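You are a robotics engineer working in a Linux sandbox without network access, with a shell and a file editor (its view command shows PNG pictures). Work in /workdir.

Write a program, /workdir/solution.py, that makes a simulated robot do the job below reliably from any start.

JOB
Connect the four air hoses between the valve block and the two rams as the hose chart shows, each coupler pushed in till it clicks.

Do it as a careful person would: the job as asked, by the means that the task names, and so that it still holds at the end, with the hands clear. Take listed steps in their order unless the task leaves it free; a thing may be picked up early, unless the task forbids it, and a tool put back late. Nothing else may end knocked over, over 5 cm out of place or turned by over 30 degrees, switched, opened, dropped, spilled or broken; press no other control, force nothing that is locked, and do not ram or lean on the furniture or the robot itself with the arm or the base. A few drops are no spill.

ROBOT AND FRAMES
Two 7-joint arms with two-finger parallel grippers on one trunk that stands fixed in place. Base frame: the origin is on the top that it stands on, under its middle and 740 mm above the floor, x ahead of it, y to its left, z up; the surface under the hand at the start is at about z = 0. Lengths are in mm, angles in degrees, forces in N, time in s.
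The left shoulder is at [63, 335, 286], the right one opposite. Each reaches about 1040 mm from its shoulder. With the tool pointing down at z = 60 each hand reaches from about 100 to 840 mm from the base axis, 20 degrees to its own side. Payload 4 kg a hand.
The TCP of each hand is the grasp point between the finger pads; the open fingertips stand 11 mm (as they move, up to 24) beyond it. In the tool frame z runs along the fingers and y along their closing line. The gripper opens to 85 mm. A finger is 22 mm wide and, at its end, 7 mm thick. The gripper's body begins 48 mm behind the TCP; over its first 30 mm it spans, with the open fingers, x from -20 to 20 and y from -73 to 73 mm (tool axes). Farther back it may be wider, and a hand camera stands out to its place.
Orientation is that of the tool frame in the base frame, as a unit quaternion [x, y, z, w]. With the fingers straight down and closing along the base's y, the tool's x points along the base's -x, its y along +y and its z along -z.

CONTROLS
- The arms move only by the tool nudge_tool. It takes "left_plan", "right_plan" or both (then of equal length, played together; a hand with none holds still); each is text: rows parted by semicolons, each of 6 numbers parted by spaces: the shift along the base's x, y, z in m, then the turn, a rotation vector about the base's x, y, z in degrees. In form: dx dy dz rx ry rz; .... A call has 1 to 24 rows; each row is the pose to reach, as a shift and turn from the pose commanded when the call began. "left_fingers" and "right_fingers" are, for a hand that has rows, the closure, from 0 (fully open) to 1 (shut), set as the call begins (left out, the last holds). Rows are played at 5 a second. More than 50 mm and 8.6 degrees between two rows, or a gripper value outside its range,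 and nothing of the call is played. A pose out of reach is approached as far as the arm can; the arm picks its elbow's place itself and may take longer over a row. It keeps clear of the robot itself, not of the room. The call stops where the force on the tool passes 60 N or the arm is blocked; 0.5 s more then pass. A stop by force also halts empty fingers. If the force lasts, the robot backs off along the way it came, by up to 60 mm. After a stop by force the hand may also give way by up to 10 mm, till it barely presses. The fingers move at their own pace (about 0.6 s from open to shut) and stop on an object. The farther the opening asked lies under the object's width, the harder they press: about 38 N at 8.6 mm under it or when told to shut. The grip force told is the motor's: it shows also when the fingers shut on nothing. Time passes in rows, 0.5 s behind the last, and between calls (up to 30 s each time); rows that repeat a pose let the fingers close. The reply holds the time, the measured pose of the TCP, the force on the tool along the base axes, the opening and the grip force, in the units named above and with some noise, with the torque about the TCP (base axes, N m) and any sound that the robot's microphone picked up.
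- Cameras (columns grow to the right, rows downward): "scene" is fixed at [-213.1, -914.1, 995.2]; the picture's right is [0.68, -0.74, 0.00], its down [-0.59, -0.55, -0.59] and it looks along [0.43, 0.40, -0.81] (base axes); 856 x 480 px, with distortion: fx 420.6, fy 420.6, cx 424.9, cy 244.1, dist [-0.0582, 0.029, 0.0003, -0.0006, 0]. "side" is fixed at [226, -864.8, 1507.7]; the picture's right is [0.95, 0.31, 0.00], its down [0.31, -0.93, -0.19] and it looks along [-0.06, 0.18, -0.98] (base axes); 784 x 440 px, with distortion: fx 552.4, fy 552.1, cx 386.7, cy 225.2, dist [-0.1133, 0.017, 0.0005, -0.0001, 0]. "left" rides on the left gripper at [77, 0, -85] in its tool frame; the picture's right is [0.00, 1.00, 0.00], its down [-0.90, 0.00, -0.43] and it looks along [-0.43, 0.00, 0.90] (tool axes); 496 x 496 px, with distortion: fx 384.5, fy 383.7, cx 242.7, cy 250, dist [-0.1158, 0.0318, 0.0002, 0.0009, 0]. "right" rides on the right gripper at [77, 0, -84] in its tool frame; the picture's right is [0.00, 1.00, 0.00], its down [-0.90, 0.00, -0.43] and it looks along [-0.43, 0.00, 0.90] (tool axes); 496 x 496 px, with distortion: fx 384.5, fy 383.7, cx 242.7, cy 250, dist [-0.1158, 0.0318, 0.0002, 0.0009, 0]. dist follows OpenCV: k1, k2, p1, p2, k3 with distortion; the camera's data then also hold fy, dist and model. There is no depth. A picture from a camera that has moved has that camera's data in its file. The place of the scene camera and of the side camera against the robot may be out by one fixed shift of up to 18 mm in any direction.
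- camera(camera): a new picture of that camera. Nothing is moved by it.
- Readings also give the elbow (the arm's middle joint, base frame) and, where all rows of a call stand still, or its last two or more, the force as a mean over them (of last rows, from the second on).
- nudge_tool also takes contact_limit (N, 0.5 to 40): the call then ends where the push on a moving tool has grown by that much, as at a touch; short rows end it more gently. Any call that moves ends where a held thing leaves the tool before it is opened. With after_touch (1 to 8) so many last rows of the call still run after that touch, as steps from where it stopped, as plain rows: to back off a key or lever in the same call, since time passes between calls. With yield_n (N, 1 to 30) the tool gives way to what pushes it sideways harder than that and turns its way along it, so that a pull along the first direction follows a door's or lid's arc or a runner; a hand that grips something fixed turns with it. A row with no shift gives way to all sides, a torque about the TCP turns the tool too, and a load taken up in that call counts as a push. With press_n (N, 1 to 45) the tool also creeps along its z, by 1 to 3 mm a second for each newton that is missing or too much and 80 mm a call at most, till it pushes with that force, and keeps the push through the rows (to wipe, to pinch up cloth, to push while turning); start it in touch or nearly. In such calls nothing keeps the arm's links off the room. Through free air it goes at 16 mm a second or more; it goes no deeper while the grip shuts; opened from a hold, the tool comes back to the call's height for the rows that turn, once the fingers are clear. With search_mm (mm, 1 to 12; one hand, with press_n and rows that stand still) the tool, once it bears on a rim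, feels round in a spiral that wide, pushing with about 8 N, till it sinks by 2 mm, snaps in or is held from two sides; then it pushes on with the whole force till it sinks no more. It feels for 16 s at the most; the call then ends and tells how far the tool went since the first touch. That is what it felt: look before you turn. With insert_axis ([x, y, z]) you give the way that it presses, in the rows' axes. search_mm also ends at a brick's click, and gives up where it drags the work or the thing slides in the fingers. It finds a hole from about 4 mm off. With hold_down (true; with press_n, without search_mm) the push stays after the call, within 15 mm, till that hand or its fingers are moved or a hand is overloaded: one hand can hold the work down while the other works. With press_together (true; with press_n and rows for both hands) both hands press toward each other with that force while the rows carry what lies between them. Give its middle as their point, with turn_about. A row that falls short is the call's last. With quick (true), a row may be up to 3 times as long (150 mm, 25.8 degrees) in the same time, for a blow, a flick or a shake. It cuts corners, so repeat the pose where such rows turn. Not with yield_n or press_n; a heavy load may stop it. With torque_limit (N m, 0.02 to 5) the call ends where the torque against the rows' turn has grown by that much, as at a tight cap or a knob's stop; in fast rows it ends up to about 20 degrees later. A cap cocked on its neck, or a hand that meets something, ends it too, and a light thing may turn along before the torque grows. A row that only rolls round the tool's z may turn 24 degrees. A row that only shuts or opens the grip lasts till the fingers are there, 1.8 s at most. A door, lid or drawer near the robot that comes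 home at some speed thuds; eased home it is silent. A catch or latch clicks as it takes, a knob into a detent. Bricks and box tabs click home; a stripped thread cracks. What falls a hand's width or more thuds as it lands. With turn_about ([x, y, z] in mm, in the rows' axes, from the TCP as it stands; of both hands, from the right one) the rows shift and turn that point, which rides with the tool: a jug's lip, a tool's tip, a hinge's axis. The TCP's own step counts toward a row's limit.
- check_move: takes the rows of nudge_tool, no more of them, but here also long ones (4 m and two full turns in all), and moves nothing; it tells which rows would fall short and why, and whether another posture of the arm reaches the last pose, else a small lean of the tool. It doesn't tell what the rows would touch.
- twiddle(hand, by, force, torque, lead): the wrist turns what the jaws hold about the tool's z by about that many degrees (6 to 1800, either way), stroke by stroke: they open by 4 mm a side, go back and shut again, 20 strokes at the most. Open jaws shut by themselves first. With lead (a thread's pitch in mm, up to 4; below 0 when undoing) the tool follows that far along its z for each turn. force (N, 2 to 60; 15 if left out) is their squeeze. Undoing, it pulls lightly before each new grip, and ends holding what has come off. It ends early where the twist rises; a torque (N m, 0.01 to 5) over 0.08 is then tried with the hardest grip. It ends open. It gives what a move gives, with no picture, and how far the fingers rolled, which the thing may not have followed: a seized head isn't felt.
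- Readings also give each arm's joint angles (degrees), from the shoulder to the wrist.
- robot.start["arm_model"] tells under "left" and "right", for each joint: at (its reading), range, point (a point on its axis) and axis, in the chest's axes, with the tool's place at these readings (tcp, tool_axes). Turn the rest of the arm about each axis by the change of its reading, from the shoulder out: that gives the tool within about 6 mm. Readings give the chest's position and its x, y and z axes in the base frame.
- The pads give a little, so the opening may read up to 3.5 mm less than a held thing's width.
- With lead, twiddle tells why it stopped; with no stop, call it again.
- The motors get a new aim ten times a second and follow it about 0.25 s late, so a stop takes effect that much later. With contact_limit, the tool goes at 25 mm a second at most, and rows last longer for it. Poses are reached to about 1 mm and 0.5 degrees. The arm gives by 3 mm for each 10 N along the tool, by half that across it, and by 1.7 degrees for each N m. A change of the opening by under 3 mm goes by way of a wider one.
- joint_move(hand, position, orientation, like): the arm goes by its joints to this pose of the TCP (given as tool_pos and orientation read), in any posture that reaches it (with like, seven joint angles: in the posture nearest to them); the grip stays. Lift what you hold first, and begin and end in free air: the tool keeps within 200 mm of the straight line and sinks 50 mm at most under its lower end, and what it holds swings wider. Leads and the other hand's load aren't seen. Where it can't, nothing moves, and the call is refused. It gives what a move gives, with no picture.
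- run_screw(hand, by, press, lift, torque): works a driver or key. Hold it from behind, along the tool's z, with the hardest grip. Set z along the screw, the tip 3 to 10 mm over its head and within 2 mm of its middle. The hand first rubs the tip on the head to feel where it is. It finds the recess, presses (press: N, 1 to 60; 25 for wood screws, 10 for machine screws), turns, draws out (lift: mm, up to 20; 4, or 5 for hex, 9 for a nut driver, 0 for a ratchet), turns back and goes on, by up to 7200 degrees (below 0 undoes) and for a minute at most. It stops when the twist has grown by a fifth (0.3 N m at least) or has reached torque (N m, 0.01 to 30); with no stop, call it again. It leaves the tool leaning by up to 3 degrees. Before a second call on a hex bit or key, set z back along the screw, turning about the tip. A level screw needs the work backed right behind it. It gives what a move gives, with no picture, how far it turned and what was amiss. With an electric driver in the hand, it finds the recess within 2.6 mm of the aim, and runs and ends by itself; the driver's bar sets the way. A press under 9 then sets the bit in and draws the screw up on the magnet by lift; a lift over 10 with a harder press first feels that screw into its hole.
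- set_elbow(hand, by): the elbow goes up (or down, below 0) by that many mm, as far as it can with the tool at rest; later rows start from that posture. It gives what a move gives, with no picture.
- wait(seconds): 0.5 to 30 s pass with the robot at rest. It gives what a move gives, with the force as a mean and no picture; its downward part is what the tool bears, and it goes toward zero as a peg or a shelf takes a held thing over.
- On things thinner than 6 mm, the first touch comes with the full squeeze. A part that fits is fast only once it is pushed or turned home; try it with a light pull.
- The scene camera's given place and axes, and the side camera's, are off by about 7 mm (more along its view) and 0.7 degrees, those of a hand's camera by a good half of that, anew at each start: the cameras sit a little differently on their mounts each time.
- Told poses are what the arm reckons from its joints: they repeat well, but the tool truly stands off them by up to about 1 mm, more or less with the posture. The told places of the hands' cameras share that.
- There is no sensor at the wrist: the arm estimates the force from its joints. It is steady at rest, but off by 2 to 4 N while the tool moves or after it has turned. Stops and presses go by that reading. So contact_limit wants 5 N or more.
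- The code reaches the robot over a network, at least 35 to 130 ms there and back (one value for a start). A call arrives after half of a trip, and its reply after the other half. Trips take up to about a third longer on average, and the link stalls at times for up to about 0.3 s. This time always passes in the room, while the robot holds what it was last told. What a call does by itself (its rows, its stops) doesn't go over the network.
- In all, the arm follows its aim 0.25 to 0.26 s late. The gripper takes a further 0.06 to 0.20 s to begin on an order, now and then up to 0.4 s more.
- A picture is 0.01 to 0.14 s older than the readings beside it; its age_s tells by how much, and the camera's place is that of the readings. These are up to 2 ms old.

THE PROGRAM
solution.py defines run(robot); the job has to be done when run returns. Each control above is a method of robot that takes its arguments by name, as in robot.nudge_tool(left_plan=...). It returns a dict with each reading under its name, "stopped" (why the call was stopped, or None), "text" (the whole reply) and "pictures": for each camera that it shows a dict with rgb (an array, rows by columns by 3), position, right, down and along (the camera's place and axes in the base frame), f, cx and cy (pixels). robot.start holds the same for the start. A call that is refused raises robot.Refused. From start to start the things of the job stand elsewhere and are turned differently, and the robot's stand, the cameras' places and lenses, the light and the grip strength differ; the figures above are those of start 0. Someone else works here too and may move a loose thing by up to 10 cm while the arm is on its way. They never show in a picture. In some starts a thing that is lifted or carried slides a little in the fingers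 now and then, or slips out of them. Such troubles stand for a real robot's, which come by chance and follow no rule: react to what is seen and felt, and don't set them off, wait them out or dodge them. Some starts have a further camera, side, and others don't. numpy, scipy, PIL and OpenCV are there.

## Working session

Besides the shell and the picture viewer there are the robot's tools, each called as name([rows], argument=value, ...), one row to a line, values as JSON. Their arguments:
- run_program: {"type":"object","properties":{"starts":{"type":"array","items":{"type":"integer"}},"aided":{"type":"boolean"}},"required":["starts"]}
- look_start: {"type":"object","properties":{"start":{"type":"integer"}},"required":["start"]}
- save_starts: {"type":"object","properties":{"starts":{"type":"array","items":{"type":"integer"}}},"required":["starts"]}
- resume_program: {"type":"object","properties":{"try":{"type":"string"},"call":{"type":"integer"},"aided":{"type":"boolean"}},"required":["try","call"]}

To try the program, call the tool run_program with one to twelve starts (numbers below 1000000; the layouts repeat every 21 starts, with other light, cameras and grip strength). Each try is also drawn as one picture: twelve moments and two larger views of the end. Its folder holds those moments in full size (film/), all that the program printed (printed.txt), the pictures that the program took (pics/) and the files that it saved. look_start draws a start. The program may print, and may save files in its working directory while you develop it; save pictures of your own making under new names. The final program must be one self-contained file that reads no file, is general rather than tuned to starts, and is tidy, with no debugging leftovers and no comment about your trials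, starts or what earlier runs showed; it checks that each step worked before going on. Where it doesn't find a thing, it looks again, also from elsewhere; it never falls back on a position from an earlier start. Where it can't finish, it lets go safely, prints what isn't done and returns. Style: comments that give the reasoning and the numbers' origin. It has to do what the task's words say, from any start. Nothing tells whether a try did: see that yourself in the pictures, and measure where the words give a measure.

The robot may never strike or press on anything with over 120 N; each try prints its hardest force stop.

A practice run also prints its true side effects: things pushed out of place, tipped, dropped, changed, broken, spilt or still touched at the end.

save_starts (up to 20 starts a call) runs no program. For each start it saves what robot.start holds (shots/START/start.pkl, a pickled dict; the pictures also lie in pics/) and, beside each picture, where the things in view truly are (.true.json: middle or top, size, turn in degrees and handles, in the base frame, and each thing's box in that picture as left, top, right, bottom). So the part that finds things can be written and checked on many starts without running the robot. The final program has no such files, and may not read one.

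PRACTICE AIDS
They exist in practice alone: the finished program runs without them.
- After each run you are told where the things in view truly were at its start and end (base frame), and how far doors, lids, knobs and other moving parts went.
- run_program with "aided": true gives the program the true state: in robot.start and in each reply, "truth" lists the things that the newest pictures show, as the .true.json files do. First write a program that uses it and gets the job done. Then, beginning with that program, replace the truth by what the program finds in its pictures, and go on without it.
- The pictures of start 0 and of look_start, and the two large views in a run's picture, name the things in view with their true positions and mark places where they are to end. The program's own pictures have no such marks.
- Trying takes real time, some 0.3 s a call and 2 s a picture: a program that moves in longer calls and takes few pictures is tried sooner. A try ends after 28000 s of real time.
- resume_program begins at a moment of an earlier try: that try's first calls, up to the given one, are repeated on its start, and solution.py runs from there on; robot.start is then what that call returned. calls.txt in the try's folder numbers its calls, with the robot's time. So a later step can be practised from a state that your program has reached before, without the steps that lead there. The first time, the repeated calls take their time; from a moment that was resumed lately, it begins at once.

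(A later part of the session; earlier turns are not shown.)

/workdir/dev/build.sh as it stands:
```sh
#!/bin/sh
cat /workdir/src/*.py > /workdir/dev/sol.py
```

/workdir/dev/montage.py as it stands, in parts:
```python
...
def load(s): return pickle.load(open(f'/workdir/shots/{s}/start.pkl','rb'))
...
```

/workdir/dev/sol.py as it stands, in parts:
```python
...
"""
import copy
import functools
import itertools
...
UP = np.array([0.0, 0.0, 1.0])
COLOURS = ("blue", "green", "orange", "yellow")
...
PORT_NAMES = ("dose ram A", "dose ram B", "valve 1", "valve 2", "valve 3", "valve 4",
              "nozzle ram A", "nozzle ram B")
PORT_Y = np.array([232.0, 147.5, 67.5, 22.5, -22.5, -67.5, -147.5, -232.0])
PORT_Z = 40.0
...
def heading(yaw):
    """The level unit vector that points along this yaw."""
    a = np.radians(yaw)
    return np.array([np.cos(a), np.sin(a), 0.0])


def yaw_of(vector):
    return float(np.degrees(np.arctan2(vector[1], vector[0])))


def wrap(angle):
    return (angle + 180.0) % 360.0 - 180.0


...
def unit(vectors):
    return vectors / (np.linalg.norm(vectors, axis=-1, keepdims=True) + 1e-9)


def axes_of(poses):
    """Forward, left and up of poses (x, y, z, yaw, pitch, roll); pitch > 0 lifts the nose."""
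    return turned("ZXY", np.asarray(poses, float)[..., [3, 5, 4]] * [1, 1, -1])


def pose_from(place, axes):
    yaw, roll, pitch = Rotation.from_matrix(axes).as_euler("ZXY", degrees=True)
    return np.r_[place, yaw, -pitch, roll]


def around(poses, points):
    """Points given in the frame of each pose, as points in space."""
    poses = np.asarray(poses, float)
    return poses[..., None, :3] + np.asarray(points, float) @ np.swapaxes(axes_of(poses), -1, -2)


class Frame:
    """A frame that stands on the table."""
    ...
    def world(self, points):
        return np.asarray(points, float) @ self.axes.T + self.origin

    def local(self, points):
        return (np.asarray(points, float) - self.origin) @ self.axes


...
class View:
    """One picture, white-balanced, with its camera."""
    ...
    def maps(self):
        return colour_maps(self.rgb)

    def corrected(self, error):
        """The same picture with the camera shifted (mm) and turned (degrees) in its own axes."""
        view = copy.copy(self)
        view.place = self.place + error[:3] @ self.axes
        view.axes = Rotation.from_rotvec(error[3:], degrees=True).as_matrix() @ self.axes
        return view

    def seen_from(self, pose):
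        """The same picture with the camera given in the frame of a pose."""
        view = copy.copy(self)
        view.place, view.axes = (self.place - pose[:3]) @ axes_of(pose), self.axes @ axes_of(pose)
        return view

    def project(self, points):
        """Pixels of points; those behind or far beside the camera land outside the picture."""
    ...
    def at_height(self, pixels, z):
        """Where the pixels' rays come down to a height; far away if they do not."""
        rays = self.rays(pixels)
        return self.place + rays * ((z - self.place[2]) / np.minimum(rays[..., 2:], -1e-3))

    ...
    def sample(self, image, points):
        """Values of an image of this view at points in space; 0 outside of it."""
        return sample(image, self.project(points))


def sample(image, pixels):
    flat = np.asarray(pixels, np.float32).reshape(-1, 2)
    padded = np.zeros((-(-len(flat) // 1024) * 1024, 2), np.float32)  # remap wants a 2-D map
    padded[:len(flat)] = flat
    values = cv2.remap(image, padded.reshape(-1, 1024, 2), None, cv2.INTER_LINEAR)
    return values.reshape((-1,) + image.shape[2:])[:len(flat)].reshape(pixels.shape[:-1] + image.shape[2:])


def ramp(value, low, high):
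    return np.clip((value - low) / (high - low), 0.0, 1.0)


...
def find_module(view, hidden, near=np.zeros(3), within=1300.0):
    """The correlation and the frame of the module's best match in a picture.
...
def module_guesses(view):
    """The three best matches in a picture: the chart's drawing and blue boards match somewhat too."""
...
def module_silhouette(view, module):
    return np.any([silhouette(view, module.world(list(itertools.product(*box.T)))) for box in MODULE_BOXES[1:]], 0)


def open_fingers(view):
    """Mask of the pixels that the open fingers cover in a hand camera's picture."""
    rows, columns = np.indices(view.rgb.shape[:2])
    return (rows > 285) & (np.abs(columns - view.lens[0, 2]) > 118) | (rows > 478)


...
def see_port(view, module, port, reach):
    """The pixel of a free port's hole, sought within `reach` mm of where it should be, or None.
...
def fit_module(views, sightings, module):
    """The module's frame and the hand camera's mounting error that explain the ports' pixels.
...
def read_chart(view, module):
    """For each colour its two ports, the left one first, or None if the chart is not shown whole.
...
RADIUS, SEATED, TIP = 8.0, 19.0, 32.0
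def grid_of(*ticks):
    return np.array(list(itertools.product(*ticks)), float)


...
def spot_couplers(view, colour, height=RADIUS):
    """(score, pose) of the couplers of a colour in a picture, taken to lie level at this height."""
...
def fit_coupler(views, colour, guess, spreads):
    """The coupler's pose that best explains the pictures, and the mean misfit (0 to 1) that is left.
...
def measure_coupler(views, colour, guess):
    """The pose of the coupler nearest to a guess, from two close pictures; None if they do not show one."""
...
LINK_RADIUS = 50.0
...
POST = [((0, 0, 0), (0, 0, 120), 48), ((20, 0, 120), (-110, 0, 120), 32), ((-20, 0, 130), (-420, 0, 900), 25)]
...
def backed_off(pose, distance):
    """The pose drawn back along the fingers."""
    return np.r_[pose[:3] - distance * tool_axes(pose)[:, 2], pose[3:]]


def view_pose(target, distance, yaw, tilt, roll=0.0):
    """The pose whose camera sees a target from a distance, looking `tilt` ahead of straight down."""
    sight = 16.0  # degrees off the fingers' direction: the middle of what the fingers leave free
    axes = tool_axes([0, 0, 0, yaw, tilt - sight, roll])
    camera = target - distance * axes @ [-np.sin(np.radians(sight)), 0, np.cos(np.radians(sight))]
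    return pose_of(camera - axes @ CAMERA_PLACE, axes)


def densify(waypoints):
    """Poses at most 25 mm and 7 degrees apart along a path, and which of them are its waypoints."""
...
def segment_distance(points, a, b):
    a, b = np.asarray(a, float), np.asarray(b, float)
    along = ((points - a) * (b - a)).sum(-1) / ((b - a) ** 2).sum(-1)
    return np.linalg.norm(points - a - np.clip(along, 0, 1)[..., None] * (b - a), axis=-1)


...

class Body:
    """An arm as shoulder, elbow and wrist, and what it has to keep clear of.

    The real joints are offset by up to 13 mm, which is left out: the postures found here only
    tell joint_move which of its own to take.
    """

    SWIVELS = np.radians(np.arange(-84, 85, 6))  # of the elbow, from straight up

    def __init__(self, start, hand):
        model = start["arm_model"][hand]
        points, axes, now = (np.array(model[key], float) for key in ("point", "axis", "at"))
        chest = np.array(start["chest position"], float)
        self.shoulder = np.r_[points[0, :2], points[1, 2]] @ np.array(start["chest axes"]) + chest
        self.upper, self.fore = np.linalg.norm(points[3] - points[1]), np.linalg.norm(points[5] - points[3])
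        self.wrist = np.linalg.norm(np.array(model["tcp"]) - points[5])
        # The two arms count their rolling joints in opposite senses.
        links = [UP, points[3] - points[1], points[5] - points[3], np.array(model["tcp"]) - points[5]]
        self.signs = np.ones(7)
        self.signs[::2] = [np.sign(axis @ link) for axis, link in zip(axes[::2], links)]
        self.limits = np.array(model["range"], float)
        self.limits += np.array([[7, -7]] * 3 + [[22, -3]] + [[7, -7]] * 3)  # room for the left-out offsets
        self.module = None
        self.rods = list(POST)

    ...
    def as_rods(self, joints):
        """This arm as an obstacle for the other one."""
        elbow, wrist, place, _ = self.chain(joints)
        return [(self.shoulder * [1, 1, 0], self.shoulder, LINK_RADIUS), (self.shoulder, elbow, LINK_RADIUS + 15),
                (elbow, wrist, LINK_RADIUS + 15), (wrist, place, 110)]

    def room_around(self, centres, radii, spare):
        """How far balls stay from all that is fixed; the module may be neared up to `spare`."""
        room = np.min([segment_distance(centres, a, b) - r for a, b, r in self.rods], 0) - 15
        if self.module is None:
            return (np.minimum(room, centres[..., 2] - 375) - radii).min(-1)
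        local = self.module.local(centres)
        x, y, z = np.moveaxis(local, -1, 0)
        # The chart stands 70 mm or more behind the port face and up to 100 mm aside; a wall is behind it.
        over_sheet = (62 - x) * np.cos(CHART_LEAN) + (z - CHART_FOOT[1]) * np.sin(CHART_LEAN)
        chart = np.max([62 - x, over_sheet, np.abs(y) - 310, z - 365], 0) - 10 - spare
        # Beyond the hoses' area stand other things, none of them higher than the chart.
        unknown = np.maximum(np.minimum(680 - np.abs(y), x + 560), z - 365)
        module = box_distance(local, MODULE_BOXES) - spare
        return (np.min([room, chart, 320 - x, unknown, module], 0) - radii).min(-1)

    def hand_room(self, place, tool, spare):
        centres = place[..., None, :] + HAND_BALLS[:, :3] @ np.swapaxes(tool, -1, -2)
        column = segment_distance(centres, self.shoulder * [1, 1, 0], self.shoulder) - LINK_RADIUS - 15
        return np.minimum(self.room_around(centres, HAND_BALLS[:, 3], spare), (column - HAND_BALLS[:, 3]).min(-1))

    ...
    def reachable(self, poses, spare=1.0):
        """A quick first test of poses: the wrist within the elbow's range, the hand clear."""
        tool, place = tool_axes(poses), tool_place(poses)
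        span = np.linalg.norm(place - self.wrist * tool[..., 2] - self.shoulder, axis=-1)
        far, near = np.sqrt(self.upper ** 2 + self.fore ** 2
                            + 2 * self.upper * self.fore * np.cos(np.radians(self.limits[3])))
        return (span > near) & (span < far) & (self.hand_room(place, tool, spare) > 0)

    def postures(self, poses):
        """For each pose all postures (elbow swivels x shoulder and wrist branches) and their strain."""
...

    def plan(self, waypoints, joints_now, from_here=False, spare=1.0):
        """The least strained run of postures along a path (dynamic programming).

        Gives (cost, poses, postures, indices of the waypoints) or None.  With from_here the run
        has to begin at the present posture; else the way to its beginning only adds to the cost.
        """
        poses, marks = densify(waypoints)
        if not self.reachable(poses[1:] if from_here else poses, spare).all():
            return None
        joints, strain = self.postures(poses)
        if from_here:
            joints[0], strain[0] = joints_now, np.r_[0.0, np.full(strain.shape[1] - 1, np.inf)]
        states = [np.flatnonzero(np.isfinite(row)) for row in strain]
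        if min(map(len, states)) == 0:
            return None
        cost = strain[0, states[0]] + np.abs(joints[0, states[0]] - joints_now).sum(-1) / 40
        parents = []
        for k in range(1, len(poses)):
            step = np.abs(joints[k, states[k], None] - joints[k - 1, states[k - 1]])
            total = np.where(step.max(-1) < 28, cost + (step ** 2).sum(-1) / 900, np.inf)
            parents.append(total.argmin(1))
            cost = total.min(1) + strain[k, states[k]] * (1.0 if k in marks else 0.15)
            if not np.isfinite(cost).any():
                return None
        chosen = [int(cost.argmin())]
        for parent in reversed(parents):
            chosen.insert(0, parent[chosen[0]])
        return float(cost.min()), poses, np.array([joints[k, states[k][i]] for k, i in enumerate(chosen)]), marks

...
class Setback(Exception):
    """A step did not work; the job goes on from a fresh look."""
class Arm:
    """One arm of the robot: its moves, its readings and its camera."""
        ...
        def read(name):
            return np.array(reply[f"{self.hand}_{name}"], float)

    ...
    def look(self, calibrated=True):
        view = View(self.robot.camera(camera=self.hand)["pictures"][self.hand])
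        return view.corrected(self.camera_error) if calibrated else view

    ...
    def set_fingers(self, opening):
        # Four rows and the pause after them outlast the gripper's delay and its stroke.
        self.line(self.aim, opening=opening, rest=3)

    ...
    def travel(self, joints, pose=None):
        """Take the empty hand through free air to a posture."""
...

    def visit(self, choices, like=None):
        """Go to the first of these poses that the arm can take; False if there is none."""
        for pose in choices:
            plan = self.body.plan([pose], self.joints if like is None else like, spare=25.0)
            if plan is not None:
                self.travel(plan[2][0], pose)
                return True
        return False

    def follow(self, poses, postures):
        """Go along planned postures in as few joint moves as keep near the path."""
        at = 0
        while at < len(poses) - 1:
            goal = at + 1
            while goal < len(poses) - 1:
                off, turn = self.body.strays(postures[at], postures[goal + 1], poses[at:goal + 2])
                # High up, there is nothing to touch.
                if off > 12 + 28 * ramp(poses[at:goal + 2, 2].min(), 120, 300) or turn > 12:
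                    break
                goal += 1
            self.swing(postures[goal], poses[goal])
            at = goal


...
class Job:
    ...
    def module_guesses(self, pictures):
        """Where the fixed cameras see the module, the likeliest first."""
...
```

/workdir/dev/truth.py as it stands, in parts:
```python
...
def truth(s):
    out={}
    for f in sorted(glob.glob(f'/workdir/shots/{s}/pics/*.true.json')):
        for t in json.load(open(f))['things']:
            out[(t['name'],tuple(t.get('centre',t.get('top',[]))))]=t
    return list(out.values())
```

```bash
cd /workdir; python3 - <<'EOF'
p='/workdir/src/40_kin.py'; s=open(p).read()
s=s.replace('''        # The chart stands 70 mm or more behind the port face and up to 100 mm aside; a wall is behind it.
''','''        # The chart stands 70 mm or more behind the port face and up to 100 mm aside; a wall is behind it.
''')
s=s.replace('''    def plan(self, waypoints''','''    def can_take(self, poses):
        """For each pose, whether some posture takes it."""
        poses = np.asarray(poses, float)
        able = self.reachable(poses)
        if able.any():
            able[able] = np.isfinite(self.postures(poses[able])[1]).any(1)
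        return able

    def plan(self, waypoints''')
s=s.replace('''        Gives (cost, poses, postures, indices of the waypoints) or None.  With from_here the run
        has to begin at the present posture; else the way to its beginning only adds to the cost.
''','''        Gives a Run or None.  With from_here it has to begin at the present posture; else the way
        to its beginning only adds to the cost.
''')
s=s.replace("return float(cost.min()), poses, np.array([joints[k, states[k][i]] for k, i in enumerate(chosen)]), marks","return Run(float(cost.min()), poses, np.array([joints[k, states[k][i]] for k, i in enumerate(chosen)]), marks)")
s=s.replace('''class Body:''','''Run = collections.namedtuple("Run", "cost poses postures marks")  # marks: which poses are the waypoints


class Body:''')
open(p,'w').write(s)
p='/workdir/src/00_head.py'; s=open(p).read()
s=s.replace("import copy\n","import collections\nimport copy\n")
open(p,'w').write(s)
p='/workdir/src/50_arm.py'; s=open(p).read()
a=s.index('    def visit('); b=s.index('    def follow(')
s=s[:a]+'''    def visit(self, choices, like=None):
        """Go to one of these poses, the earlier and the nearer the better; False if none can be taken."""
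        choices = np.asarray(choices, float)
        choices = choices[self.body.reachable(choices, spare=25.0)]
        runs = (self.body.plan([pose], self.joints if like is None else like) for pose in choices)
        runs = list(itertools.islice(filter(None, runs), 8))
        if runs:
            run = runs[np.argmin([run.cost + 0.3 * rank for rank, run in enumerate(runs)])]
            self.travel(run.postures[0], run.poses[0])
        return bool(runs)

'''+s[b:]
open(p,'w').write(s)
EOF
cat > src/60_plan.py <<'EOF'
# ------------------------------------------------------------------ planning a coupler's way

OPENING = 27.0      # 5.5 mm on either side of a coupler, and still clear of the next port's one
HOVER = 85.0        # above a coupler the camera sees it whole beyond the fingertips
CARRY_HEIGHT = 95.0  # clears the bows of the connected hoses
LENGTHS = {"blue": 367.0, "green": 426.0, "orange": 387.0, "yellow": 387.0}  # between the couplers' middles
TRAIL = 150.0       # a hose that hangs free from a level coupler ends this far behind it

Loose = collections.namedtuple("Loose", "colour pose")
Plan = collections.namedtuple("Plan", "cost port roll held run")


def grip_on(coupler, pitch, roll):
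    """The hand's pose for taking a coupler, and how much shallower than usual that grip is."""
    pose = np.r_[coupler[:4], coupler[4] + pitch, roll]
    # The fingertips' corners stay 1 mm above what the coupler lies on.
    corners = around(pose, grid_of((-11, 11), (-OPENING / 2 - 7, OPENING / 2 + 7), [-6.3]))
    shallow = max(coupler[2] - RADIUS + 1 - corners[:, 2].min(), 0)
    return backed_off(pose, shallow), shallow


def relative(pose, base):
    return pose_from((pose[:3] - base[:3]) @ axes_of(base), axes_of(base).T @ axes_of(pose))


def with_yaw(pose, yaw):
    """The same pose with its yaw counted in the same turn as this one."""
    return np.r_[pose[:3], yaw + wrap(pose[3] - yaw), pose[4:]]


class Planner:
    """Chooses how to grip a coupler, which port to take it to, and by which way."""

    def __init__(self, body, module, pairs):
        self.body, self.module, self.pairs = body, module, pairs

    def at_port(self, port, held, roll, short=0.0, high=0.0):
        """The hand's pose that puts a coupler, held thus, `short` before its seat and `high` above it."""
        axes = axes_of([0, 0, 0, self.module.yaw, 0, roll]) @ axes_of(np.r_[held[:5], 0]).T
        return pose_from(self.module.world([-SEATED - short, PORT_Y[port], PORT_Z + high]) - axes @ held[:3], axes)

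    def approach(self, port, held, roll):
        """Poses for the look before the port, for the aim, for the push and for leaving."""
        seat = self.at_port(port, held, roll)
        return [self.at_port(port, held, roll, 55, CARRY_HEIGHT - PORT_Z), self.at_port(port, held, roll, 22), seat,
                backed_off(seat, 70)]

    def grips(self, coupler):
        """(cost, pose) of the grips that the arm can take; the pitch has to serve at the port as well."""
        options = [(abs(pitch) / 6 + abs(roll) / 3, *grip_on(coupler, pitch, roll))
                   for pitch in (0, 7, -5, 14) for roll in (0, 5, -5, 9, -9)]
        options = [(cost + shallow, pose) for cost, pose, shallow in options if shallow < 3.5]
        able = self.body.can_take([[pose, backed_off(pose, HOVER)][k] for k in (0, 1) for _, pose in options])
        return sorted(itertools.compress(options, able.reshape(2, -1).all(0)), key=lambda option: option[0])

    def rolls(self, port, held):
        """(cost, roll) for the port; near the arm's own column the hand has to lean aside."""
        rolls = np.array([0, 12, -12, 22, -22, 31, -31, 40, -40])
        able = self.body.can_take([pose for roll in rolls for pose in self.approach(port, held, roll)])
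        return [(abs(roll) / 12, roll) for roll in rolls[able.reshape(len(rolls), -1).all(1)][:3]]

    def layings(self, colour, port, hoses):
        """(cost, yaw) for laying a hose toward its first port, by how well its free end can then be taken."""
        side = np.sign(PORT_Y[sum(self.pairs[colour]) - port] - PORT_Y[port])
        bend = self.module.world([-75, PORT_Y[port], RADIUS])
        others = cKDTree(np.vstack([points for name, points in hoses.items() if name != colour] + [[[1e4] * 3]]))
        angles = np.arange(15, 90, 10)
        trouble = []
        for angle in angles:
            yaw = self.module.yaw - side * angle
            line = bend - np.linspace(0.3, 1, 8)[:, None] * (LENGTHS[colour] - 68) * heading(yaw)
            grips = self.grips(np.r_[line[-1], yaw + 180, 0, 0])
            post = min(segment_distance(line, a, b).min() - r for a, b, r in self.body.rods + [self.body.column])
            trouble.append((grips[0][0] if grips else 25) + 25 * ramp(-post, -40, -10)
                           + 4 * ramp(-others.query(line[-1])[0], -70, -20))
        # A springy hose straightens a little after it is laid, and the table ends not far before the module.
        return [(np.dot(trouble[k - 2:k + 1], [0.15, 0.35, 0.5]) + abs(angles[k] - 60) / 15, self.module.yaw - side * angles[k])
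                for k in range(3, len(angles) - 1)]

    def hanging_ways(self, hover, ready, colour, port, yaw):
        """Ways for a hose's first end: up till the hose hangs free, round, and down along a line."""
        height, pitch = LENGTHS[colour] - 20, ready[4]
        top = self.module.local(hover[:3])
        top = self.module.world([min(top[0], -110), top[1], height])
        out = (top - self.body.shoulder) * [1, 1, 0]
        top = top - unit(out) * max(np.linalg.norm(out) - 500, 0)  # the arm reaches less far up there
        bend = self.module.world([-75, PORT_Y[port], 0])
        for turn in (0, 360, -360):
            end = hover[3] + wrap(yaw - hover[3]) + turn
            if abs(end - hover[3]) < 290:
                down = [np.r_[bend - run * heading(yaw) + (height - drop) * UP, end, pitch, 0]
                        for run, drop in ((230, 0), (140, 70), (60, 160))]
                rise, shift = np.r_[top, hover[3], pitch, 0], np.r_[down[0][:3], hover[3], pitch, 0]
                yield abs(end - hover[3]) / 90, [rise, shift, *down, with_yaw(ready, end)]
                yield abs(end - hover[3]) / 90 + 1, [rise, *down, with_yaw(ready, end)]

    def bowing_ways(self, hover, ready, colour, port):
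        """Ways for the second end: low, and turning so that the hose makes a plain bow between the ports."""
        side = np.sign(PORT_Y[port] - PORT_Y[sum(self.pairs[colour]) - port])
        natural = -side * 180 - wrap(hover[3] - self.module.yaw - 180)
        for cost, turn in ((0, natural), (12, natural + side * 360)):
            end = with_yaw(ready, hover[3] + turn)
            for more, lift in ((0, 0), (1, 60), (2, 130)):  # higher up the hand can pass nearer to its shoulder
                middle = hover + [0.45, 0.45, 0.5, 0.6, 0.5, 0.5] * (end - hover)
                middle[:3] += 30 * side * self.module.axes[:, 1] + lift * UP
                yield cost + more, [middle, end]

    def plan(self, loose, ports, hoses, joints, here=None):
        """The best Plan for taking a loose coupler to one of its free ports, or None."""
        options = []
        layings = {port: self.layings(loose.colour, port, hoses) for port in ports if len(ports) == 2}
        for grip_cost, grip in self.grips(loose.pose)[:5]:
            held, hover = relative(loose.pose, grip), backed_off(grip, HOVER)
            for port in ports:
                for roll_cost, roll in self.rolls(port, held):
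                    ready, *rest = self.approach(port, held, roll)
                    ways = self.bowing_ways(hover, ready, loose.colour, port) if len(ports) == 1 else [
                        (cost + more, way) for cost, yaw in layings[port]
                        for more, way in self.hanging_ways(hover, ready, loose.colour, port, yaw)]
                    options += [(grip_cost + roll_cost + cost, port, roll, held,
                                 [hover, grip, hover, *way, *(with_yaw(pose, way[-1][3]) for pose in rest)])
                                for cost, way in ways]
        plans = []
        for cost, port, roll, held, way in sorted(options, key=lambda option: option[0])[:150]:
            start = [way[0] if here is None else with_yaw(here, way[0][3])]
            run = self.body.plan(start + way, joints, from_here=here is not None)
            if run is not None:
                plans.append(Plan(cost + run.cost / 4, port, roll, held, run))
            if len(plans) == 4:
                break
        return min(plans, key=lambda plan: plan.cost, default=None)


EOF
cat > src/70_job.py <<'EOF'
# ------------------------------------------------------------------ the job

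SAFE_HEIGHT = 420.0  # the chart, the tallest thing on the table, ends at 365
# What the fingers sweep beside a coupler as they come down and shut, in the frame of the hand's pose.
FINGER_SPACE = grid_of(np.arange(-12, 13, 3), np.r_[-22:-11:2, 12:23:2], (-4, 2, 10, 20, 32))


class Job:
    def __init__(self, robot):
        self.robot = robot
        self.arms = [Arm(robot, hand) for hand in ("left", "right")]
        self.arm = self.module = self.pairs = self.planner = None
        self.plugged = set()
        self.failures = []  # couplers at which something went wrong

    # -------------------------------------------------------------- getting to know the place

    def take_arm(self, place):
        """Choose the arm that is nearer to a place, and fold the other one away on its own side."""
        self.arm, idle = sorted(self.arms, key=lambda arm: np.linalg.norm(arm.body.shoulder - place))
        idle.body.rods = POST + self.arm.body.as_rods(self.arm.joints)
        spot = (idle.body.shoulder * [1, 1, 0] + 290 * heading(20 * np.sign(idle.body.shoulder[1]))
                + (SAFE_HEIGHT + 30) * UP)
        if np.linalg.norm(idle.pose[:3] - spot) > 20 and not idle.visit(
                [np.r_[spot, yaw, 0, 0] for yaw in range(0, 360, 45)]):
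            raise Setback("the idle arm could not be parked")
        self.arm.body.rods = POST + idle.body.as_rods(idle.joints)

    def look_at(self, module, target, distances, tilts, turns=(0, 25, -25), calibrated=True):
        """A hand picture of a point in the module's frame, the first choices preferred; None if out of reach."""
        choices = [view_pose(module.world(target), distance, module.yaw + turn, tilt, roll)
                   for roll in (0, 18, -18) for turn in turns for distance in distances for tilt in tilts]
        return self.arm.look(calibrated) if self.arm.visit(choices) else None

    def confirm_module(self, guess):
        """Look down on a guess.  It is the module if it looks so and the chart behind it can be read."""
        self.take_arm(guess.origin)
        module = None
        for left in (0, -90, 90):
            view = self.look_at(module or guess, [80, left, 140], (540, 480), (24, 14))
            if view is None:
                continue
            if module is None:
                score, module = find_module(view, open_fingers(view), guess.origin, 200)
                print("module", score, module and (module.origin, module.yaw))  # dbg
                if score < 0.6:
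                    return False
            self.pairs = read_chart(view, module)
            if self.pairs is not None:
                self.module = self.arm.body.module = module
                return True
        return False

    def find_the_module(self):
        for arm in self.arms:
            arm.line(np.r_[arm.pose[:2], max(arm.pose[2], SAFE_HEIGHT), arm.pose[3:]], opening=85)
        fixed = [name for name in ("scene", "side") if name in self.robot.start["pictures"]]
        pictures = self.robot.start["pictures"]
        for _ in range(3):
            guesses = [guess for name in fixed for guess in module_guesses(View(pictures[name]))]
            for _, guess in sorted(guesses, key=lambda guess: -guess[0])[:4]:
                with contextlib.suppress(Setback):
                    if self.confirm_module(guess):
                        return
            # The arms stand elsewhere now, and hide other things.
            pictures = {name: self.robot.camera(camera=name)["pictures"][name] for name in fixed}
        raise Setback("the module and its chart were not found")

    def measure_ports(self):
        """Sight the ports from several sides; that gives the module's place and the camera's error."""
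        views = []
        for distances in ((230, 280), (300, 340), (200, 250)):
            for left, turn, tilt in ((-190, 30, 35), (-60, -35, 30), (0, 0, 40), (60, 35, 45), (190, -30, 35)):
                view = self.look_at(self.module, [0, left, PORT_Z], distances, (tilt, tilt - 10),
                                    (turn, turn + 15, turn - 15), calibrated=False)
                views += [view] if view else []
            module, error = self.module, np.zeros(6)
            for reach in (18, 5):
                sightings = [(index, port, see_port(view.corrected(error), module, port, reach))
                             for index, view in enumerate(views) for port in range(8)]
                sightings = [sighting for sighting in sightings if sighting[2] is not None]
                module, error, misses = fit_module(views, sightings, module)
            print(module.origin, module.yaw, error, [(i, k, round(float(m), 1)) for (i, k, _), m in zip(sightings, misses)])  # dbg
            good = [port for (_, port, _), miss in zip(sightings, misses) if miss < 1.5]
            if len(good) >= 12 and len(set(good)) >= 7:
                self.module = self.arm.body.module = module
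                self.arm.camera_error = error
                self.planner = Planner(self.arm.body, module, self.pairs)
                return
        raise Setback("the ports could not be measured")

    # -------------------------------------------------------------- the hoses on the table

    def free_ports(self, colour):
        return [port for port in self.pairs[colour] if port not in self.plugged]

    def seat_of(self, port):
        return np.r_[self.module.world([-SEATED, PORT_Y[port], PORT_Z]), self.module.yaw, 0, 0]

    def keep_hoses(self, view):
        """Blank the module and the chart out of a picture's colour maps."""
        pixels = np.indices(view.rgb.shape[:2]).transpose(1, 2, 0)[..., ::-1]
        x, y, _ = np.moveaxis(self.module.local(view.at_height(pixels, 0)), -1, 0)
        other = ndimage.binary_dilation(module_silhouette(view, self.module)) | (x > 90) | (np.abs(y) > 680)
        view.maps = {name: image * ~other for name, image in view.maps.items()}
        return view

    def survey(self):
        """The loose couplers, and for each colour the points of the table that its hose covers."""
        # After a setback the viewpoints differ, so that the arm's column hides other places.
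        shift = [(0, 0), (-70, 60), (50, -60)][len(self.failures) % 3]
        lefts = sorted((330, 0, -330), reverse=self.module.local(self.arm.pose[:3])[1] > 0)
        views = [self.look_at(self.module, [-150 + shift[0], left + shift[1], 0], (520, 450), (0, 12), (0, 35, -35, 70, -70))
                 for left in lefts]
        views = [self.keep_hoses(view) for view in views if view]
        couplers, hoses = [], {}
        for colour in COLOURS:
            hoses[colour] = np.vstack([view.at_height(np.argwhere(view.maps[colour] > 0.6)[:, ::-1], 4.0) for view in views])
            # The more nearly a coupler is seen from above, the less its unknown height matters.
            found = [(score - np.linalg.norm(pose[:2] - view.place[:2]) / 3000, pose)
                     for view in views for score, pose in spot_couplers(view, colour)
                     if all(np.linalg.norm(view.project(pose[:3]) - view.project(self.seat_of(port)[:3])) > 14
                            for port in self.plugged)]
            ends = []
            for _, pose in sorted(found, key=lambda sight: -sight[0]):
                if all(np.linalg.norm(pose[:2] - end[:2]) > 25 or abs(wrap(pose[3] - end[3])) > 120
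                       and np.linalg.norm(pose[:2] - end[:2]) > 14 for end in ends):
                    ends.append(pose)
            couplers += [Loose(colour, pose) for pose in ends[:len(self.free_ports(colour))]]
        return couplers, hoses

    def choose(self, couplers, hoses):
        """The coupler to take next and its plan, or None."""
        everything = cKDTree(np.vstack([*hoses.values(), [[1e4] * 3]])[:, :2])
        ranked = []
        for loose in couplers:
            crowded = np.mean(everything.query(around(loose.pose, FINGER_SPACE * [1, 1.15, 0])[:, :2])[0] < 1.5)
            failed = sum(other.colour == loose.colour and np.linalg.norm(other.pose[:2] - loose.pose[:2]) < 30
                         for other in self.failures)
            # A begun hose is finished first.  Then come those near the ports, before bows lie over them.
            order = 8 * len(self.free_ports(loose.colour)) - np.median(self.module.local(hoses[loose.colour])[:, 0]) / 40
            plan = self.planner.plan(loose, self.free_ports(loose.colour), hoses, self.arm.joints) if failed < 2 else None
            print("  ", loose.colour, self.module.local(loose.pose[:3]), round(wrap(loose.pose[3] - self.module.yaw)), f"crowded {crowded:.2f} order {order:.1f}", plan and (round(plan.cost, 1), plan.port, plan.roll, plan.held))  # dbg
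            if plan is not None:
                ranked.append((order + plan.cost + 15 * failed + 25 * ramp(crowded, 0.02, 0.1), loose, plan))
        return min(ranked, key=lambda entry: entry[0])[1:] if ranked else None

    # -------------------------------------------------------------- one coupler

    def line_up(self, loose, plan, hoses):
        """Measure a coupler from above and from the hover pose, and plan again from there."""
        arm = self.arm
        for _ in range(3):
            hover, posture = plan.run.poses[0], plan.run.postures[0]
            choices = [view_pose(loose.pose[:3], distance, hover[3] + turn, tilt, roll) for distance in (240, 300)
                       for tilt, roll in ((0, 0), (6, 0), (15, 18), (15, -18), (42, 0)) for turn in (0, 30, -30)]
            if not arm.visit(choices, like=posture):
                raise Setback("it cannot be looked at")
            views = [self.keep_hoses(arm.look())]
            arm.travel(posture, hover)
            views.append(self.keep_hoses(arm.look()))
            pose = measure_coupler(views, loose.colour, loose.pose)
            print("measured", pose, "guess", loose.pose)  # dbg
            if pose is None:
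                raise Setback("it is not where it was seen")
            moved = np.linalg.norm(pose[:2] - loose.pose[:2]) > 25
            loose = Loose(loose.colour, pose)
            ports = self.free_ports(loose.colour)
            plan = None if moved else self.planner.plan(loose, ports, hoses, arm.joints, here=arm.pose)
            if plan is not None:
                space = around(plan.run.poses[plan.run.marks[2]], FINGER_SPACE)
                # A hose is in the fingers' way only where both pictures show it.
                taken = np.max([np.min([view.sample(view.maps[name], space) for view in views], 0)
                                for name in (*COLOURS, "brass")], 0) > 0.5
                print("taken", taken.sum(), plan.port, plan.roll, plan.held)  # dbg
                if taken.sum() > 4:
                    raise Setback("another hose lies in the fingers' way")
                return plan
            plan = self.planner.plan(loose, ports, hoses, arm.joints)
            if plan is None:
                break
        raise Setback("it cannot be reached")

    def check_hold(self):
        if self.arm.stopped or not 12.5 < self.arm.width < 17.5:  # the pads give, so 16 mm reads less
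            raise Setback("the coupler is not in the fingers")

    def pick_up(self, plan):
        arm = self.arm
        hover, grip = plan.run.poses[plan.run.marks[1:3]]
        arm.line(hover, opening=OPENING, rest=2)
        arm.line(backed_off(grip, 20))
        arm.line(grip, contact_limit=10)
        if np.linalg.norm(arm.pose[:3] - grip[:3]) > 2.5:
            raise Setback("the fingers did not get down beside it")
        arm.set_fingers(0)
        self.check_hold()
        arm.line(hover, speed=100)
        self.check_hold()

    def carry(self, plan):
        span = slice(plan.run.marks[3], plan.run.marks[-4] + 1)
        self.arm.follow(plan.run.poses[span], plan.run.postures[span])
        self.check_hold()

    def see_hold(self, colour, held):
        """How the coupler sits in the fingers now; it may have slid or tipped on the way."""
        view = self.keep_hoses(self.arm.look()).seen_from(self.arm.pose)
        # The pads fix its side and its yaw.  One picture hardly tells depth from a slide, so depth is trusted.
        pose, misfit = fit_coupler([view], colour, held, [3, 0.05, 0.15, 0.3, 2])
        print("held", held, "->", pose, misfit)  # dbg
        if misfit > 0.3:
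            raise Setback("the coupler is not seen in the fingers")
        return pose

    def push_home(self, plan, held):
        """Push the coupler into its port till it clicks, and try it with a light pull."""
        arm, inward = self.arm, self.module.axes[:, 0]

        def before_seat(short):
            return self.planner.at_port(plan.port, held, plan.roll, short)

        arm.line(before_seat(22), speed=80)
        arm.heard = ""
        # The catch takes at about 12 N, and the arm gives 1 mm for each 2 N.
        arm.line(before_seat(-9), contact_limit=25)
        if "snap" not in arm.heard:
            arm.line(before_seat(18), speed=60)
            self.check_hold()
            arm.line(arm.aim, rest=1, press_n=20, search_mm=6, insert_axis=inward.tolist())
        arm.line(before_seat(6), speed=40, rest=2)
        self.check_hold()
        behind = (arm.pose[:3] - arm.aim[:3]) @ inward
        print("pull", behind, arm.force @ inward, arm.heard)  # dbg
        if behind < 2:
            raise Setback("it did not click in")
        arm.line(before_seat(0))
        self.plugged.add(plan.port)
        arm.set_fingers(OPENING)
        arm.line(backed_off(arm.aim, 70), speed=100)

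    def let_go(self):
        """Leave whatever state a setback found the hand in, with nothing held and the hand clear."""
        arm = self.arm
        if 3 < arm.width < 22 and arm.aim[2] > 20:
            x, y, z = self.module.local(arm.aim[:3])
            if x > -75:
                arm.line(np.r_[self.module.world([-75, y, z]), arm.aim[3:]], speed=60)
            arm.line(np.r_[arm.aim[:2], 40, arm.aim[3:]], speed=120)
            arm.line(np.r_[arm.aim[:2], 20, arm.aim[3:]], contact_limit=10)
        arm.set_fingers(OPENING)
        if arm.aim[2] < CARRY_HEIGHT:
            arm.line(backed_off(arm.aim, 70), speed=100)

    def connect_one(self):
        self.arm.line(self.arm.aim, opening=85)
        couplers, hoses = self.survey()
        choice = self.choose(couplers, hoses)
        if choice is None:
            self.failures.append(Loose(None, np.zeros(6)))
            raise Setback("no coupler can be taken")
        loose, plan = choice
        try:
            plan = self.line_up(loose, plan, hoses)
            self.pick_up(plan)
            self.carry(plan)
            self.push_home(plan, self.see_hold(loose.colour, plan.held))
            print(f"{loose.colour} hose: connected to {PORT_NAMES[plan.port]}")
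        except Setback as setback:
            self.failures.append(loose)
            self.let_go()
            raise Setback(f"{loose.colour} coupler: {setback}") from None


def run(robot):
    job = Job(robot)
    job.find_the_module()
    job.measure_ports()
    while len(job.plugged) < 8 and len(job.failures) < 4:
        try:
            job.connect_one()
        except Setback as setback:
            print(setback)
EOF
python3 - <<'EOF'
p='/workdir/src/40_kin.py'; s=open(p).read()
s=s.replace("        self.module = None\n","        self.column = (self.shoulder * [1, 1, 0], self.shoulder, LINK_RADIUS)\n        self.module = None\n")
s=s.replace("return [(self.shoulder * [1, 1, 0], self.shoulder, LINK_RADIUS), (self.shoulder, elbow, LINK_RADIUS + 15),\n                (elbow, wrist, LINK_RADIUS + 15), (wrist, place, 110)]","return [self.column, (self.shoulder, elbow, LINK_RADIUS + 15), (elbow, wrist, LINK_RADIUS + 15), (wrist, place, 110)]")
s=s.replace("column = segment_distance(centres, self.shoulder * [1, 1, 0], self.shoulder) - LINK_RADIUS - 15","column = segment_distance(centres, *self.column[:2]) - LINK_RADIUS - 15")
open(p,'w').write(s)
p='/workdir/src/00_head.py'; s=open(p).read()
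s=s.replace("import copy\n","import contextlib\nimport copy\n")
open(p,'w').write(s)
EOF
sh dev/build.sh
cat > dev/t10.py <<'EOF'
# offline: planner on every layout, from the true coupler places
import sys,time,pickle; sys.path.insert(0,'/workdir/dev')
from sol import *; from montage import load; from truth import truth
np.set_printoptions(precision=0,suppress=True,linewidth=200)
fr=pickle.load(open('/workdir/dev/frames.pkl','rb'))
pairs={'blue':(1,2),'green':(0,4),'orange':(3,6),'yellow':(5,7)}
for s in map(int,sys.argv[1:]):
    d=load(s); m=Frame(*fr[s]); hand='right' if m.origin[1]<0 else 'left'
    b=Body(d,hand); b.module=m; P=Planner(b,m,pairs); T=truth(s); q=np.array(d[hand+'_joint angles']); out=[]; t0=time.time()
    for c in COLOURS:
        h=[t for t in T if t['name']==c+' air hose']
        for t in T:
            if t['name']==c+' coupler':
                yaw=yaw_of(np.array(t['centre'])-h[0]['centre']); pose=np.r_[t['centre']-8.5*heading(yaw),yaw,0,0]
                pl=P.plan(Loose(c,pose),pairs[c],{},q)
                out.append(f"{c[0]}{m.local(pose[:3])[:2]}:"+(f"{pl.cost:.0f}/p{pl.port}/r{pl.roll}" if pl else ('-' if not P.grips(pose) else 'NOWAY')))
    print(s,' '.join(out),f'{time.time()-t0:.0f}s',flush=True)
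EOF
python3 dev/t10.py 0 1 2 3 4 5 6 7 8 9 10 > /tmp/a.txt 2>&1 & python3 dev/t10.py 11 12 13 14 15 16 17 18 19 20 > /tmp/b.txt 2>&1; wait; cat /tmp/a.txt /tmp/b.txt
```

```text
0 b[-103.  466.]:5/p1/r22 b[-138.  123.]:- g[-278.   13.]:45/p4/r0 g[-173. -383.]:NOWAY o[-14. -49.]:- o[ -27. -419.]:7/p3/r0 y[-126.  321.]:- y[-81. -47.]:7/p5/r0 6s
1 b[-206.  419.]:7/p1/r0 b[-151.   74.]:- g[-206.  -34.]:42/p4/r12 g[-145. -439.]:12/p0/r-12 o[-21. -55.]:- o[ -44. -424.]:6/p3/r0 y[-29. 349.]:4/p5/r0 y[-96. -14.]:8/p5/r0 8s
2 b[-42. 500.]:9/p1/r40 b[-30. 150.]:- g[-184.   91.]:- g[-127. -315.]:NOWAY o[-20.  47.]:- o[ -51. -322.]:6/p3/r0 y[ 22. 397.]:4/p5/r0 y[-107.   53.]:- 4s
3 b[-43. 372.]:NOWAY b[-29.  22.]:- g[-134.   -1.]:- g[-152. -410.]:17/p0/r0 o[-88. -83.]:5/p3/r12 o[ -76. -453.]:10/p3/r12 y[-120.  440.]:4/p5/r0 y[-83.  72.]:- 4s
4 b[-137.  330.]:- b[-23.  -1.]:- g[-255.  108.]:- g[-253. -301.]:NOWAY o[-133.   42.]:8/p3/r12 o[ -74. -324.]:7/p3/r0 y[ -9. 454.]:4/p5/r0 y[-24.  83.]:- 4s
5 b[-148.  329.]:- b[-257.    3.]:- g[-247.   58.]:- g[-188. -339.]:NOWAY o[ -8. -76.]:- o[ -65. -441.]:6/p3/r0 y[-193.  368.]:12/p5/r0 y[-88.  13.]:12/p5/r0 4s
6 b[-121.  296.]:6/p2/r12 b[-257.  -23.]:5/p2/r12 g[-97. -60.]:4/p4/r0 g[-181. -461.]:8/p4/r0 o[-49. -44.]:9/p3/r0 o[ -87. -412.]:6/p6/r0 y[-222.  336.]:3/p5/r0 y[-189.  -33.]:4/p7/r0 6s
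7 b[-168.  315.]:- b[-47. -13.]:13/p1/r12 g[-140.  -15.]:39/p4/r0 g[ -22. -407.]:NOWAY o[-237.   -7.]:5/p3/r0 o[-195. -374.]:7/p3/r0 y[-25. 464.]:4/p5/r0 y[-100.  101.]:11/p5/r0 6s
8 b[-182.  310.]:- b[-226.  -36.]:- g[-67. -33.]:8/p0/r0 g[-212. -417.]:16/p0/r-22 o[-202. -216.]:5/p3/r0 o[ 143. -339.]:- y[-65.  74.]:- 4s
9 b[-154.  331.]:12/p1/r12 b[-31.   3.]:- g[-285.   48.]:- g[-217. -356.]:15/p0/r-22 o[-213.   37.]:- o[-162. -330.]:6/p3/r0 y[  6. 373.]:3/p5/r0 y[-118.   26.]:14/p5/r0 4s
10 b[-31. 436.]:10/p1/r40 b[-134.  102.]:- g[-224.   21.]:- g[-169. -385.]:NOWAY o[-12.  -1.]:- o[ -92. -363.]:6/p3/r0 y[ 19. 468.]:3/p5/r0 y[-46. 104.]:- 4s
11 b[-35. 334.]:5/p1/r0 b[-22. -16.]:- g[-88. -21.]:7/p0/r0 g[-203. -416.]:21/p0/r-22 o[-41.  65.]:- o[ -38. -305.]:7/p3/r0 y[-159.  362.]:10/p5/r0 y[-163.   -7.]:12/p5/r0 6s
12 b[-241.  331.]:5/p1/r22 b[-208.  -18.]:4/p2/r12 g[-192.   97.]:4/p4/r0 g[-107. -304.]:4/p4/r0 o[-91. -66.]:3/p3/r0 o[ -52. -434.]:5/p6/r0 y[-66. 357.]:5/p5/r0 y[-30. -10.]:- 5s
13 b[-149.  291.]:5/p1/r22 b[-40. -40.]:- g[-150.   15.]:4/p4/r0 g[-139. -395.]:5/p4/r0 o[-27.  30.]:- o[  -7. -340.]:6/p6/r0 y[-174.  424.]:4/p5/r0 y[-95.  63.]:4/p7/r0 5s
14 b[-48. 479.]:7/p1/r22 b[-159.  151.]:- g[-279.   90.]:- g[-255. -319.]:38/p4/r0 o[-18. -25.]:- o[ -34. -396.]:7/p3/r0 y[-160.  433.]:9/p5/r0 y[-40.  83.]:- 4s
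15 b[-98. 473.]:- b[-145.  125.]:4/p2/r0 g[-233.   80.]:4/p4/r0 g[-109. -311.]:4/p4/r0 o[-317. -170.]:3/p3/r0 o[ -54. -395.]:4/p6/r0 y[-85. 385.]:4/p5/r0 y[-36.  18.]:- 5s
16 b[-142.  289.]:- b[-38. -45.]:- g[-197.   45.]:43/p4/r0 g[-110. -353.]:NOWAY o[-123.   38.]:8/p3/r12 o[-221. -320.]:7/p3/r0 y[-189.  333.]:- y[-95. -24.]:6/p5/r0 6s
17 b[-201.  302.]:- b[-208.  -48.]:10/p1/r12 g[-139.   42.]:- g[-116. -367.]:NOWAY o[-30.  44.]:- o[ -40. -326.]:6/p3/r0 y[-32. 454.]:4/p5/r0 y[-81.  88.]:- 5s
18 b[-180.  288.]:- b[-48. -37.]:15/p1/r0 g[-174.  -32.]:41/p4/r0 g[-117. -439.]:12/p0/r-12 o[-184.   44.]:- o[ -69. -308.]:7/p3/r0 y[-51. 367.]:4/p5/r0 y[-105.    6.]:11/p5/r0 6s
19 b[-46. 363.]:6/p1/r12 b[-36.  13.]:- g[-225.    5.]:- g[-104. -387.]:21/p0/r-22 o[-56. -68.]:6/p3/r0 o[ -15. -435.]:8/p3/r0 y[-104.  454.]:3/p5/r0 y[-51.  88.]:- 5s
20 b[-163.  458.]:6/p1/r22 b[-41. 129.]:- g[-265.   64.]:- g[-261. -347.]:9/p0/r0 o[-91. -81.]:3/p3/r0 o[-182. -440.]:6/p3/r0 y[-233.  374.]:9/p5/r0 y[-138.   16.]:15/p5/r0 4s
```

```bash
cd /workdir; cat > dev/t11.py <<'EOF'
import sys,time,pickle; sys.path.insert(0,'/workdir/dev')
from sol import *; from montage import load; from truth import truth
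np.set_printoptions(precision=0,suppress=True,linewidth=220)
pairs={'blue':(1,2),'green':(0,4),'orange':(3,6),'yellow':(5,7)}
d=load(0); m=Frame(319.5,-550,0); b=Body(d,'right'); b.module=m; P=Planner(b,m,pairs); q=np.array(d['right_joint angles'])
print(b.limits.T, d['arm_model']['right']['range'])
for ym in (-440,-500,-550):
  m=Frame(319.5,ym,0); b.module=m; P.module=m
  for port in (0,1,2,3):
    print(ym,port,[(p,[int(r) for c,r in P.rolls(port,np.array([0,0,0,0,-p,0.]))]) for p in (-5,0,10,20,30)])
pose=np.array([130,-912,8,-78,0,0.]); g=P.grips(pose)[0][1]; held=relative(pose,g); hover=backed_off(g,HOVER)
for c,roll in P.rolls(0,held):
    ready,*rest=P.approach(0,held,roll)
    for cost,way in list(P.hanging_ways(hover,ready,'green',0,55))[:1]:
        W=[hover,g,hover,*way,*rest]; poses,marks=densify(W); j,st=b.postures(poses)
        print(roll,marks,''.join('.' if r else 'X' for r in b.reachable(poses)),np.isfinite(st).sum(1))
EOF
python3 dev/t11.py
```

```text
[[-168. -119. -168.   24. -168. -110. -168.]
 [ 168.  119.  168.  142.  168.  110.  168.]] [[-175.0, 175.0], [-126.0, 126.0], [-175.0, 175.0], [2.0, 145.0], [-175.0, 175.0], [-117.0, 117.0], [-175.0, 175.0]]
-440 0 [(-5, [0, -12, -22]), (0, [0, -12, -22]), (10, [-22, -31, -40]), (20, [-22, -31, -40]), (30, [-31, -40])]
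-440 1 [(-5, []), (0, [-22]), (10, [-40]), (20, []), (30, [])]
-440 2 [(-5, []), (0, [22]), (10, [40]), (20, []), (30, [])]
-440 3 [(-5, [0]), (0, [12, 22]), (10, [22, 31, 40]), (20, [31, 40]), (30, [40])]
-500 0 [(-5, [0, -12, -22]), (0, [-12, -22, -31]), (10, [-31, -40]), (20, [-40]), (30, [])]
-500 1 [(-5, [12]), (0, [22]), (10, [40]), (20, []), (30, [])]
-500 2 [(-5, [0]), (0, [12, 22]), (10, [22, 31, 40]), (20, [31, 40]), (30, [40])]
-500 3 [(-5, [0]), (0, [0, 12, 22]), (10, [12, 22, 31]), (20, [22, 31, 40]), (30, [22, 31, 40])]
-550 0 [(-5, [-12, -22, -31]), (0, [-31, -40]), (10, [-40]), (20, []), (30, [])]
-550 1 [(-5, [0, 12]), (0, [12, 22]), (10, [31, 40]), (20, [40]), (30, [])]
-550 2 [(-5, [0, -12]), (0, [0, 12, 22]), (10, [12, 22, 31]), (20, [22, 31, 40]), (30, [22, 31, 40])]
-550 3 [(-5, [0]), (0, [0, 12, -12]), (10, [0, 12, 22]), (20, [12, 22, 31]), (30, [12, 22, 31])]
-31 [0, 4, 8, 21, 34, 53, 58, 63, 71, 74, 75, 78] ..................................................................XXXXX........ [100 100 100 100 100 100 100 100 100  98  98  98  94  94  94  94  86  76  74  58  50  32  42  52  52  62  58  58  51  46  51  51  52  56  50  52  49  48  50  50  51  52  51  52  55  57  57  57  57  57  57  56  54  50
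  61  67  76  79  81  84  85  87  86  86  83  75   0   0   0   0   0  80  80  74  70  70  72  74  74]
-40 [0, 4, 8, 21, 34, 53, 58, 63, 71, 74, 75, 78] ..................................................................XXXX......... [100 100 100 100 100 100 100 100 100  98  98  98  94  94  94  94  86  76  74  58  50  32  42  52  52  62  58  58  51  46  51  51  52  56  50  52  49  48  50  50  51  52  51  52  55  57  57  57  57  57  57  56  54  50
  61  67  76  79  81  84  85  87  86  86  83  68   0   0   0   0  80  74  70  66  66  68  64  70  68]
```

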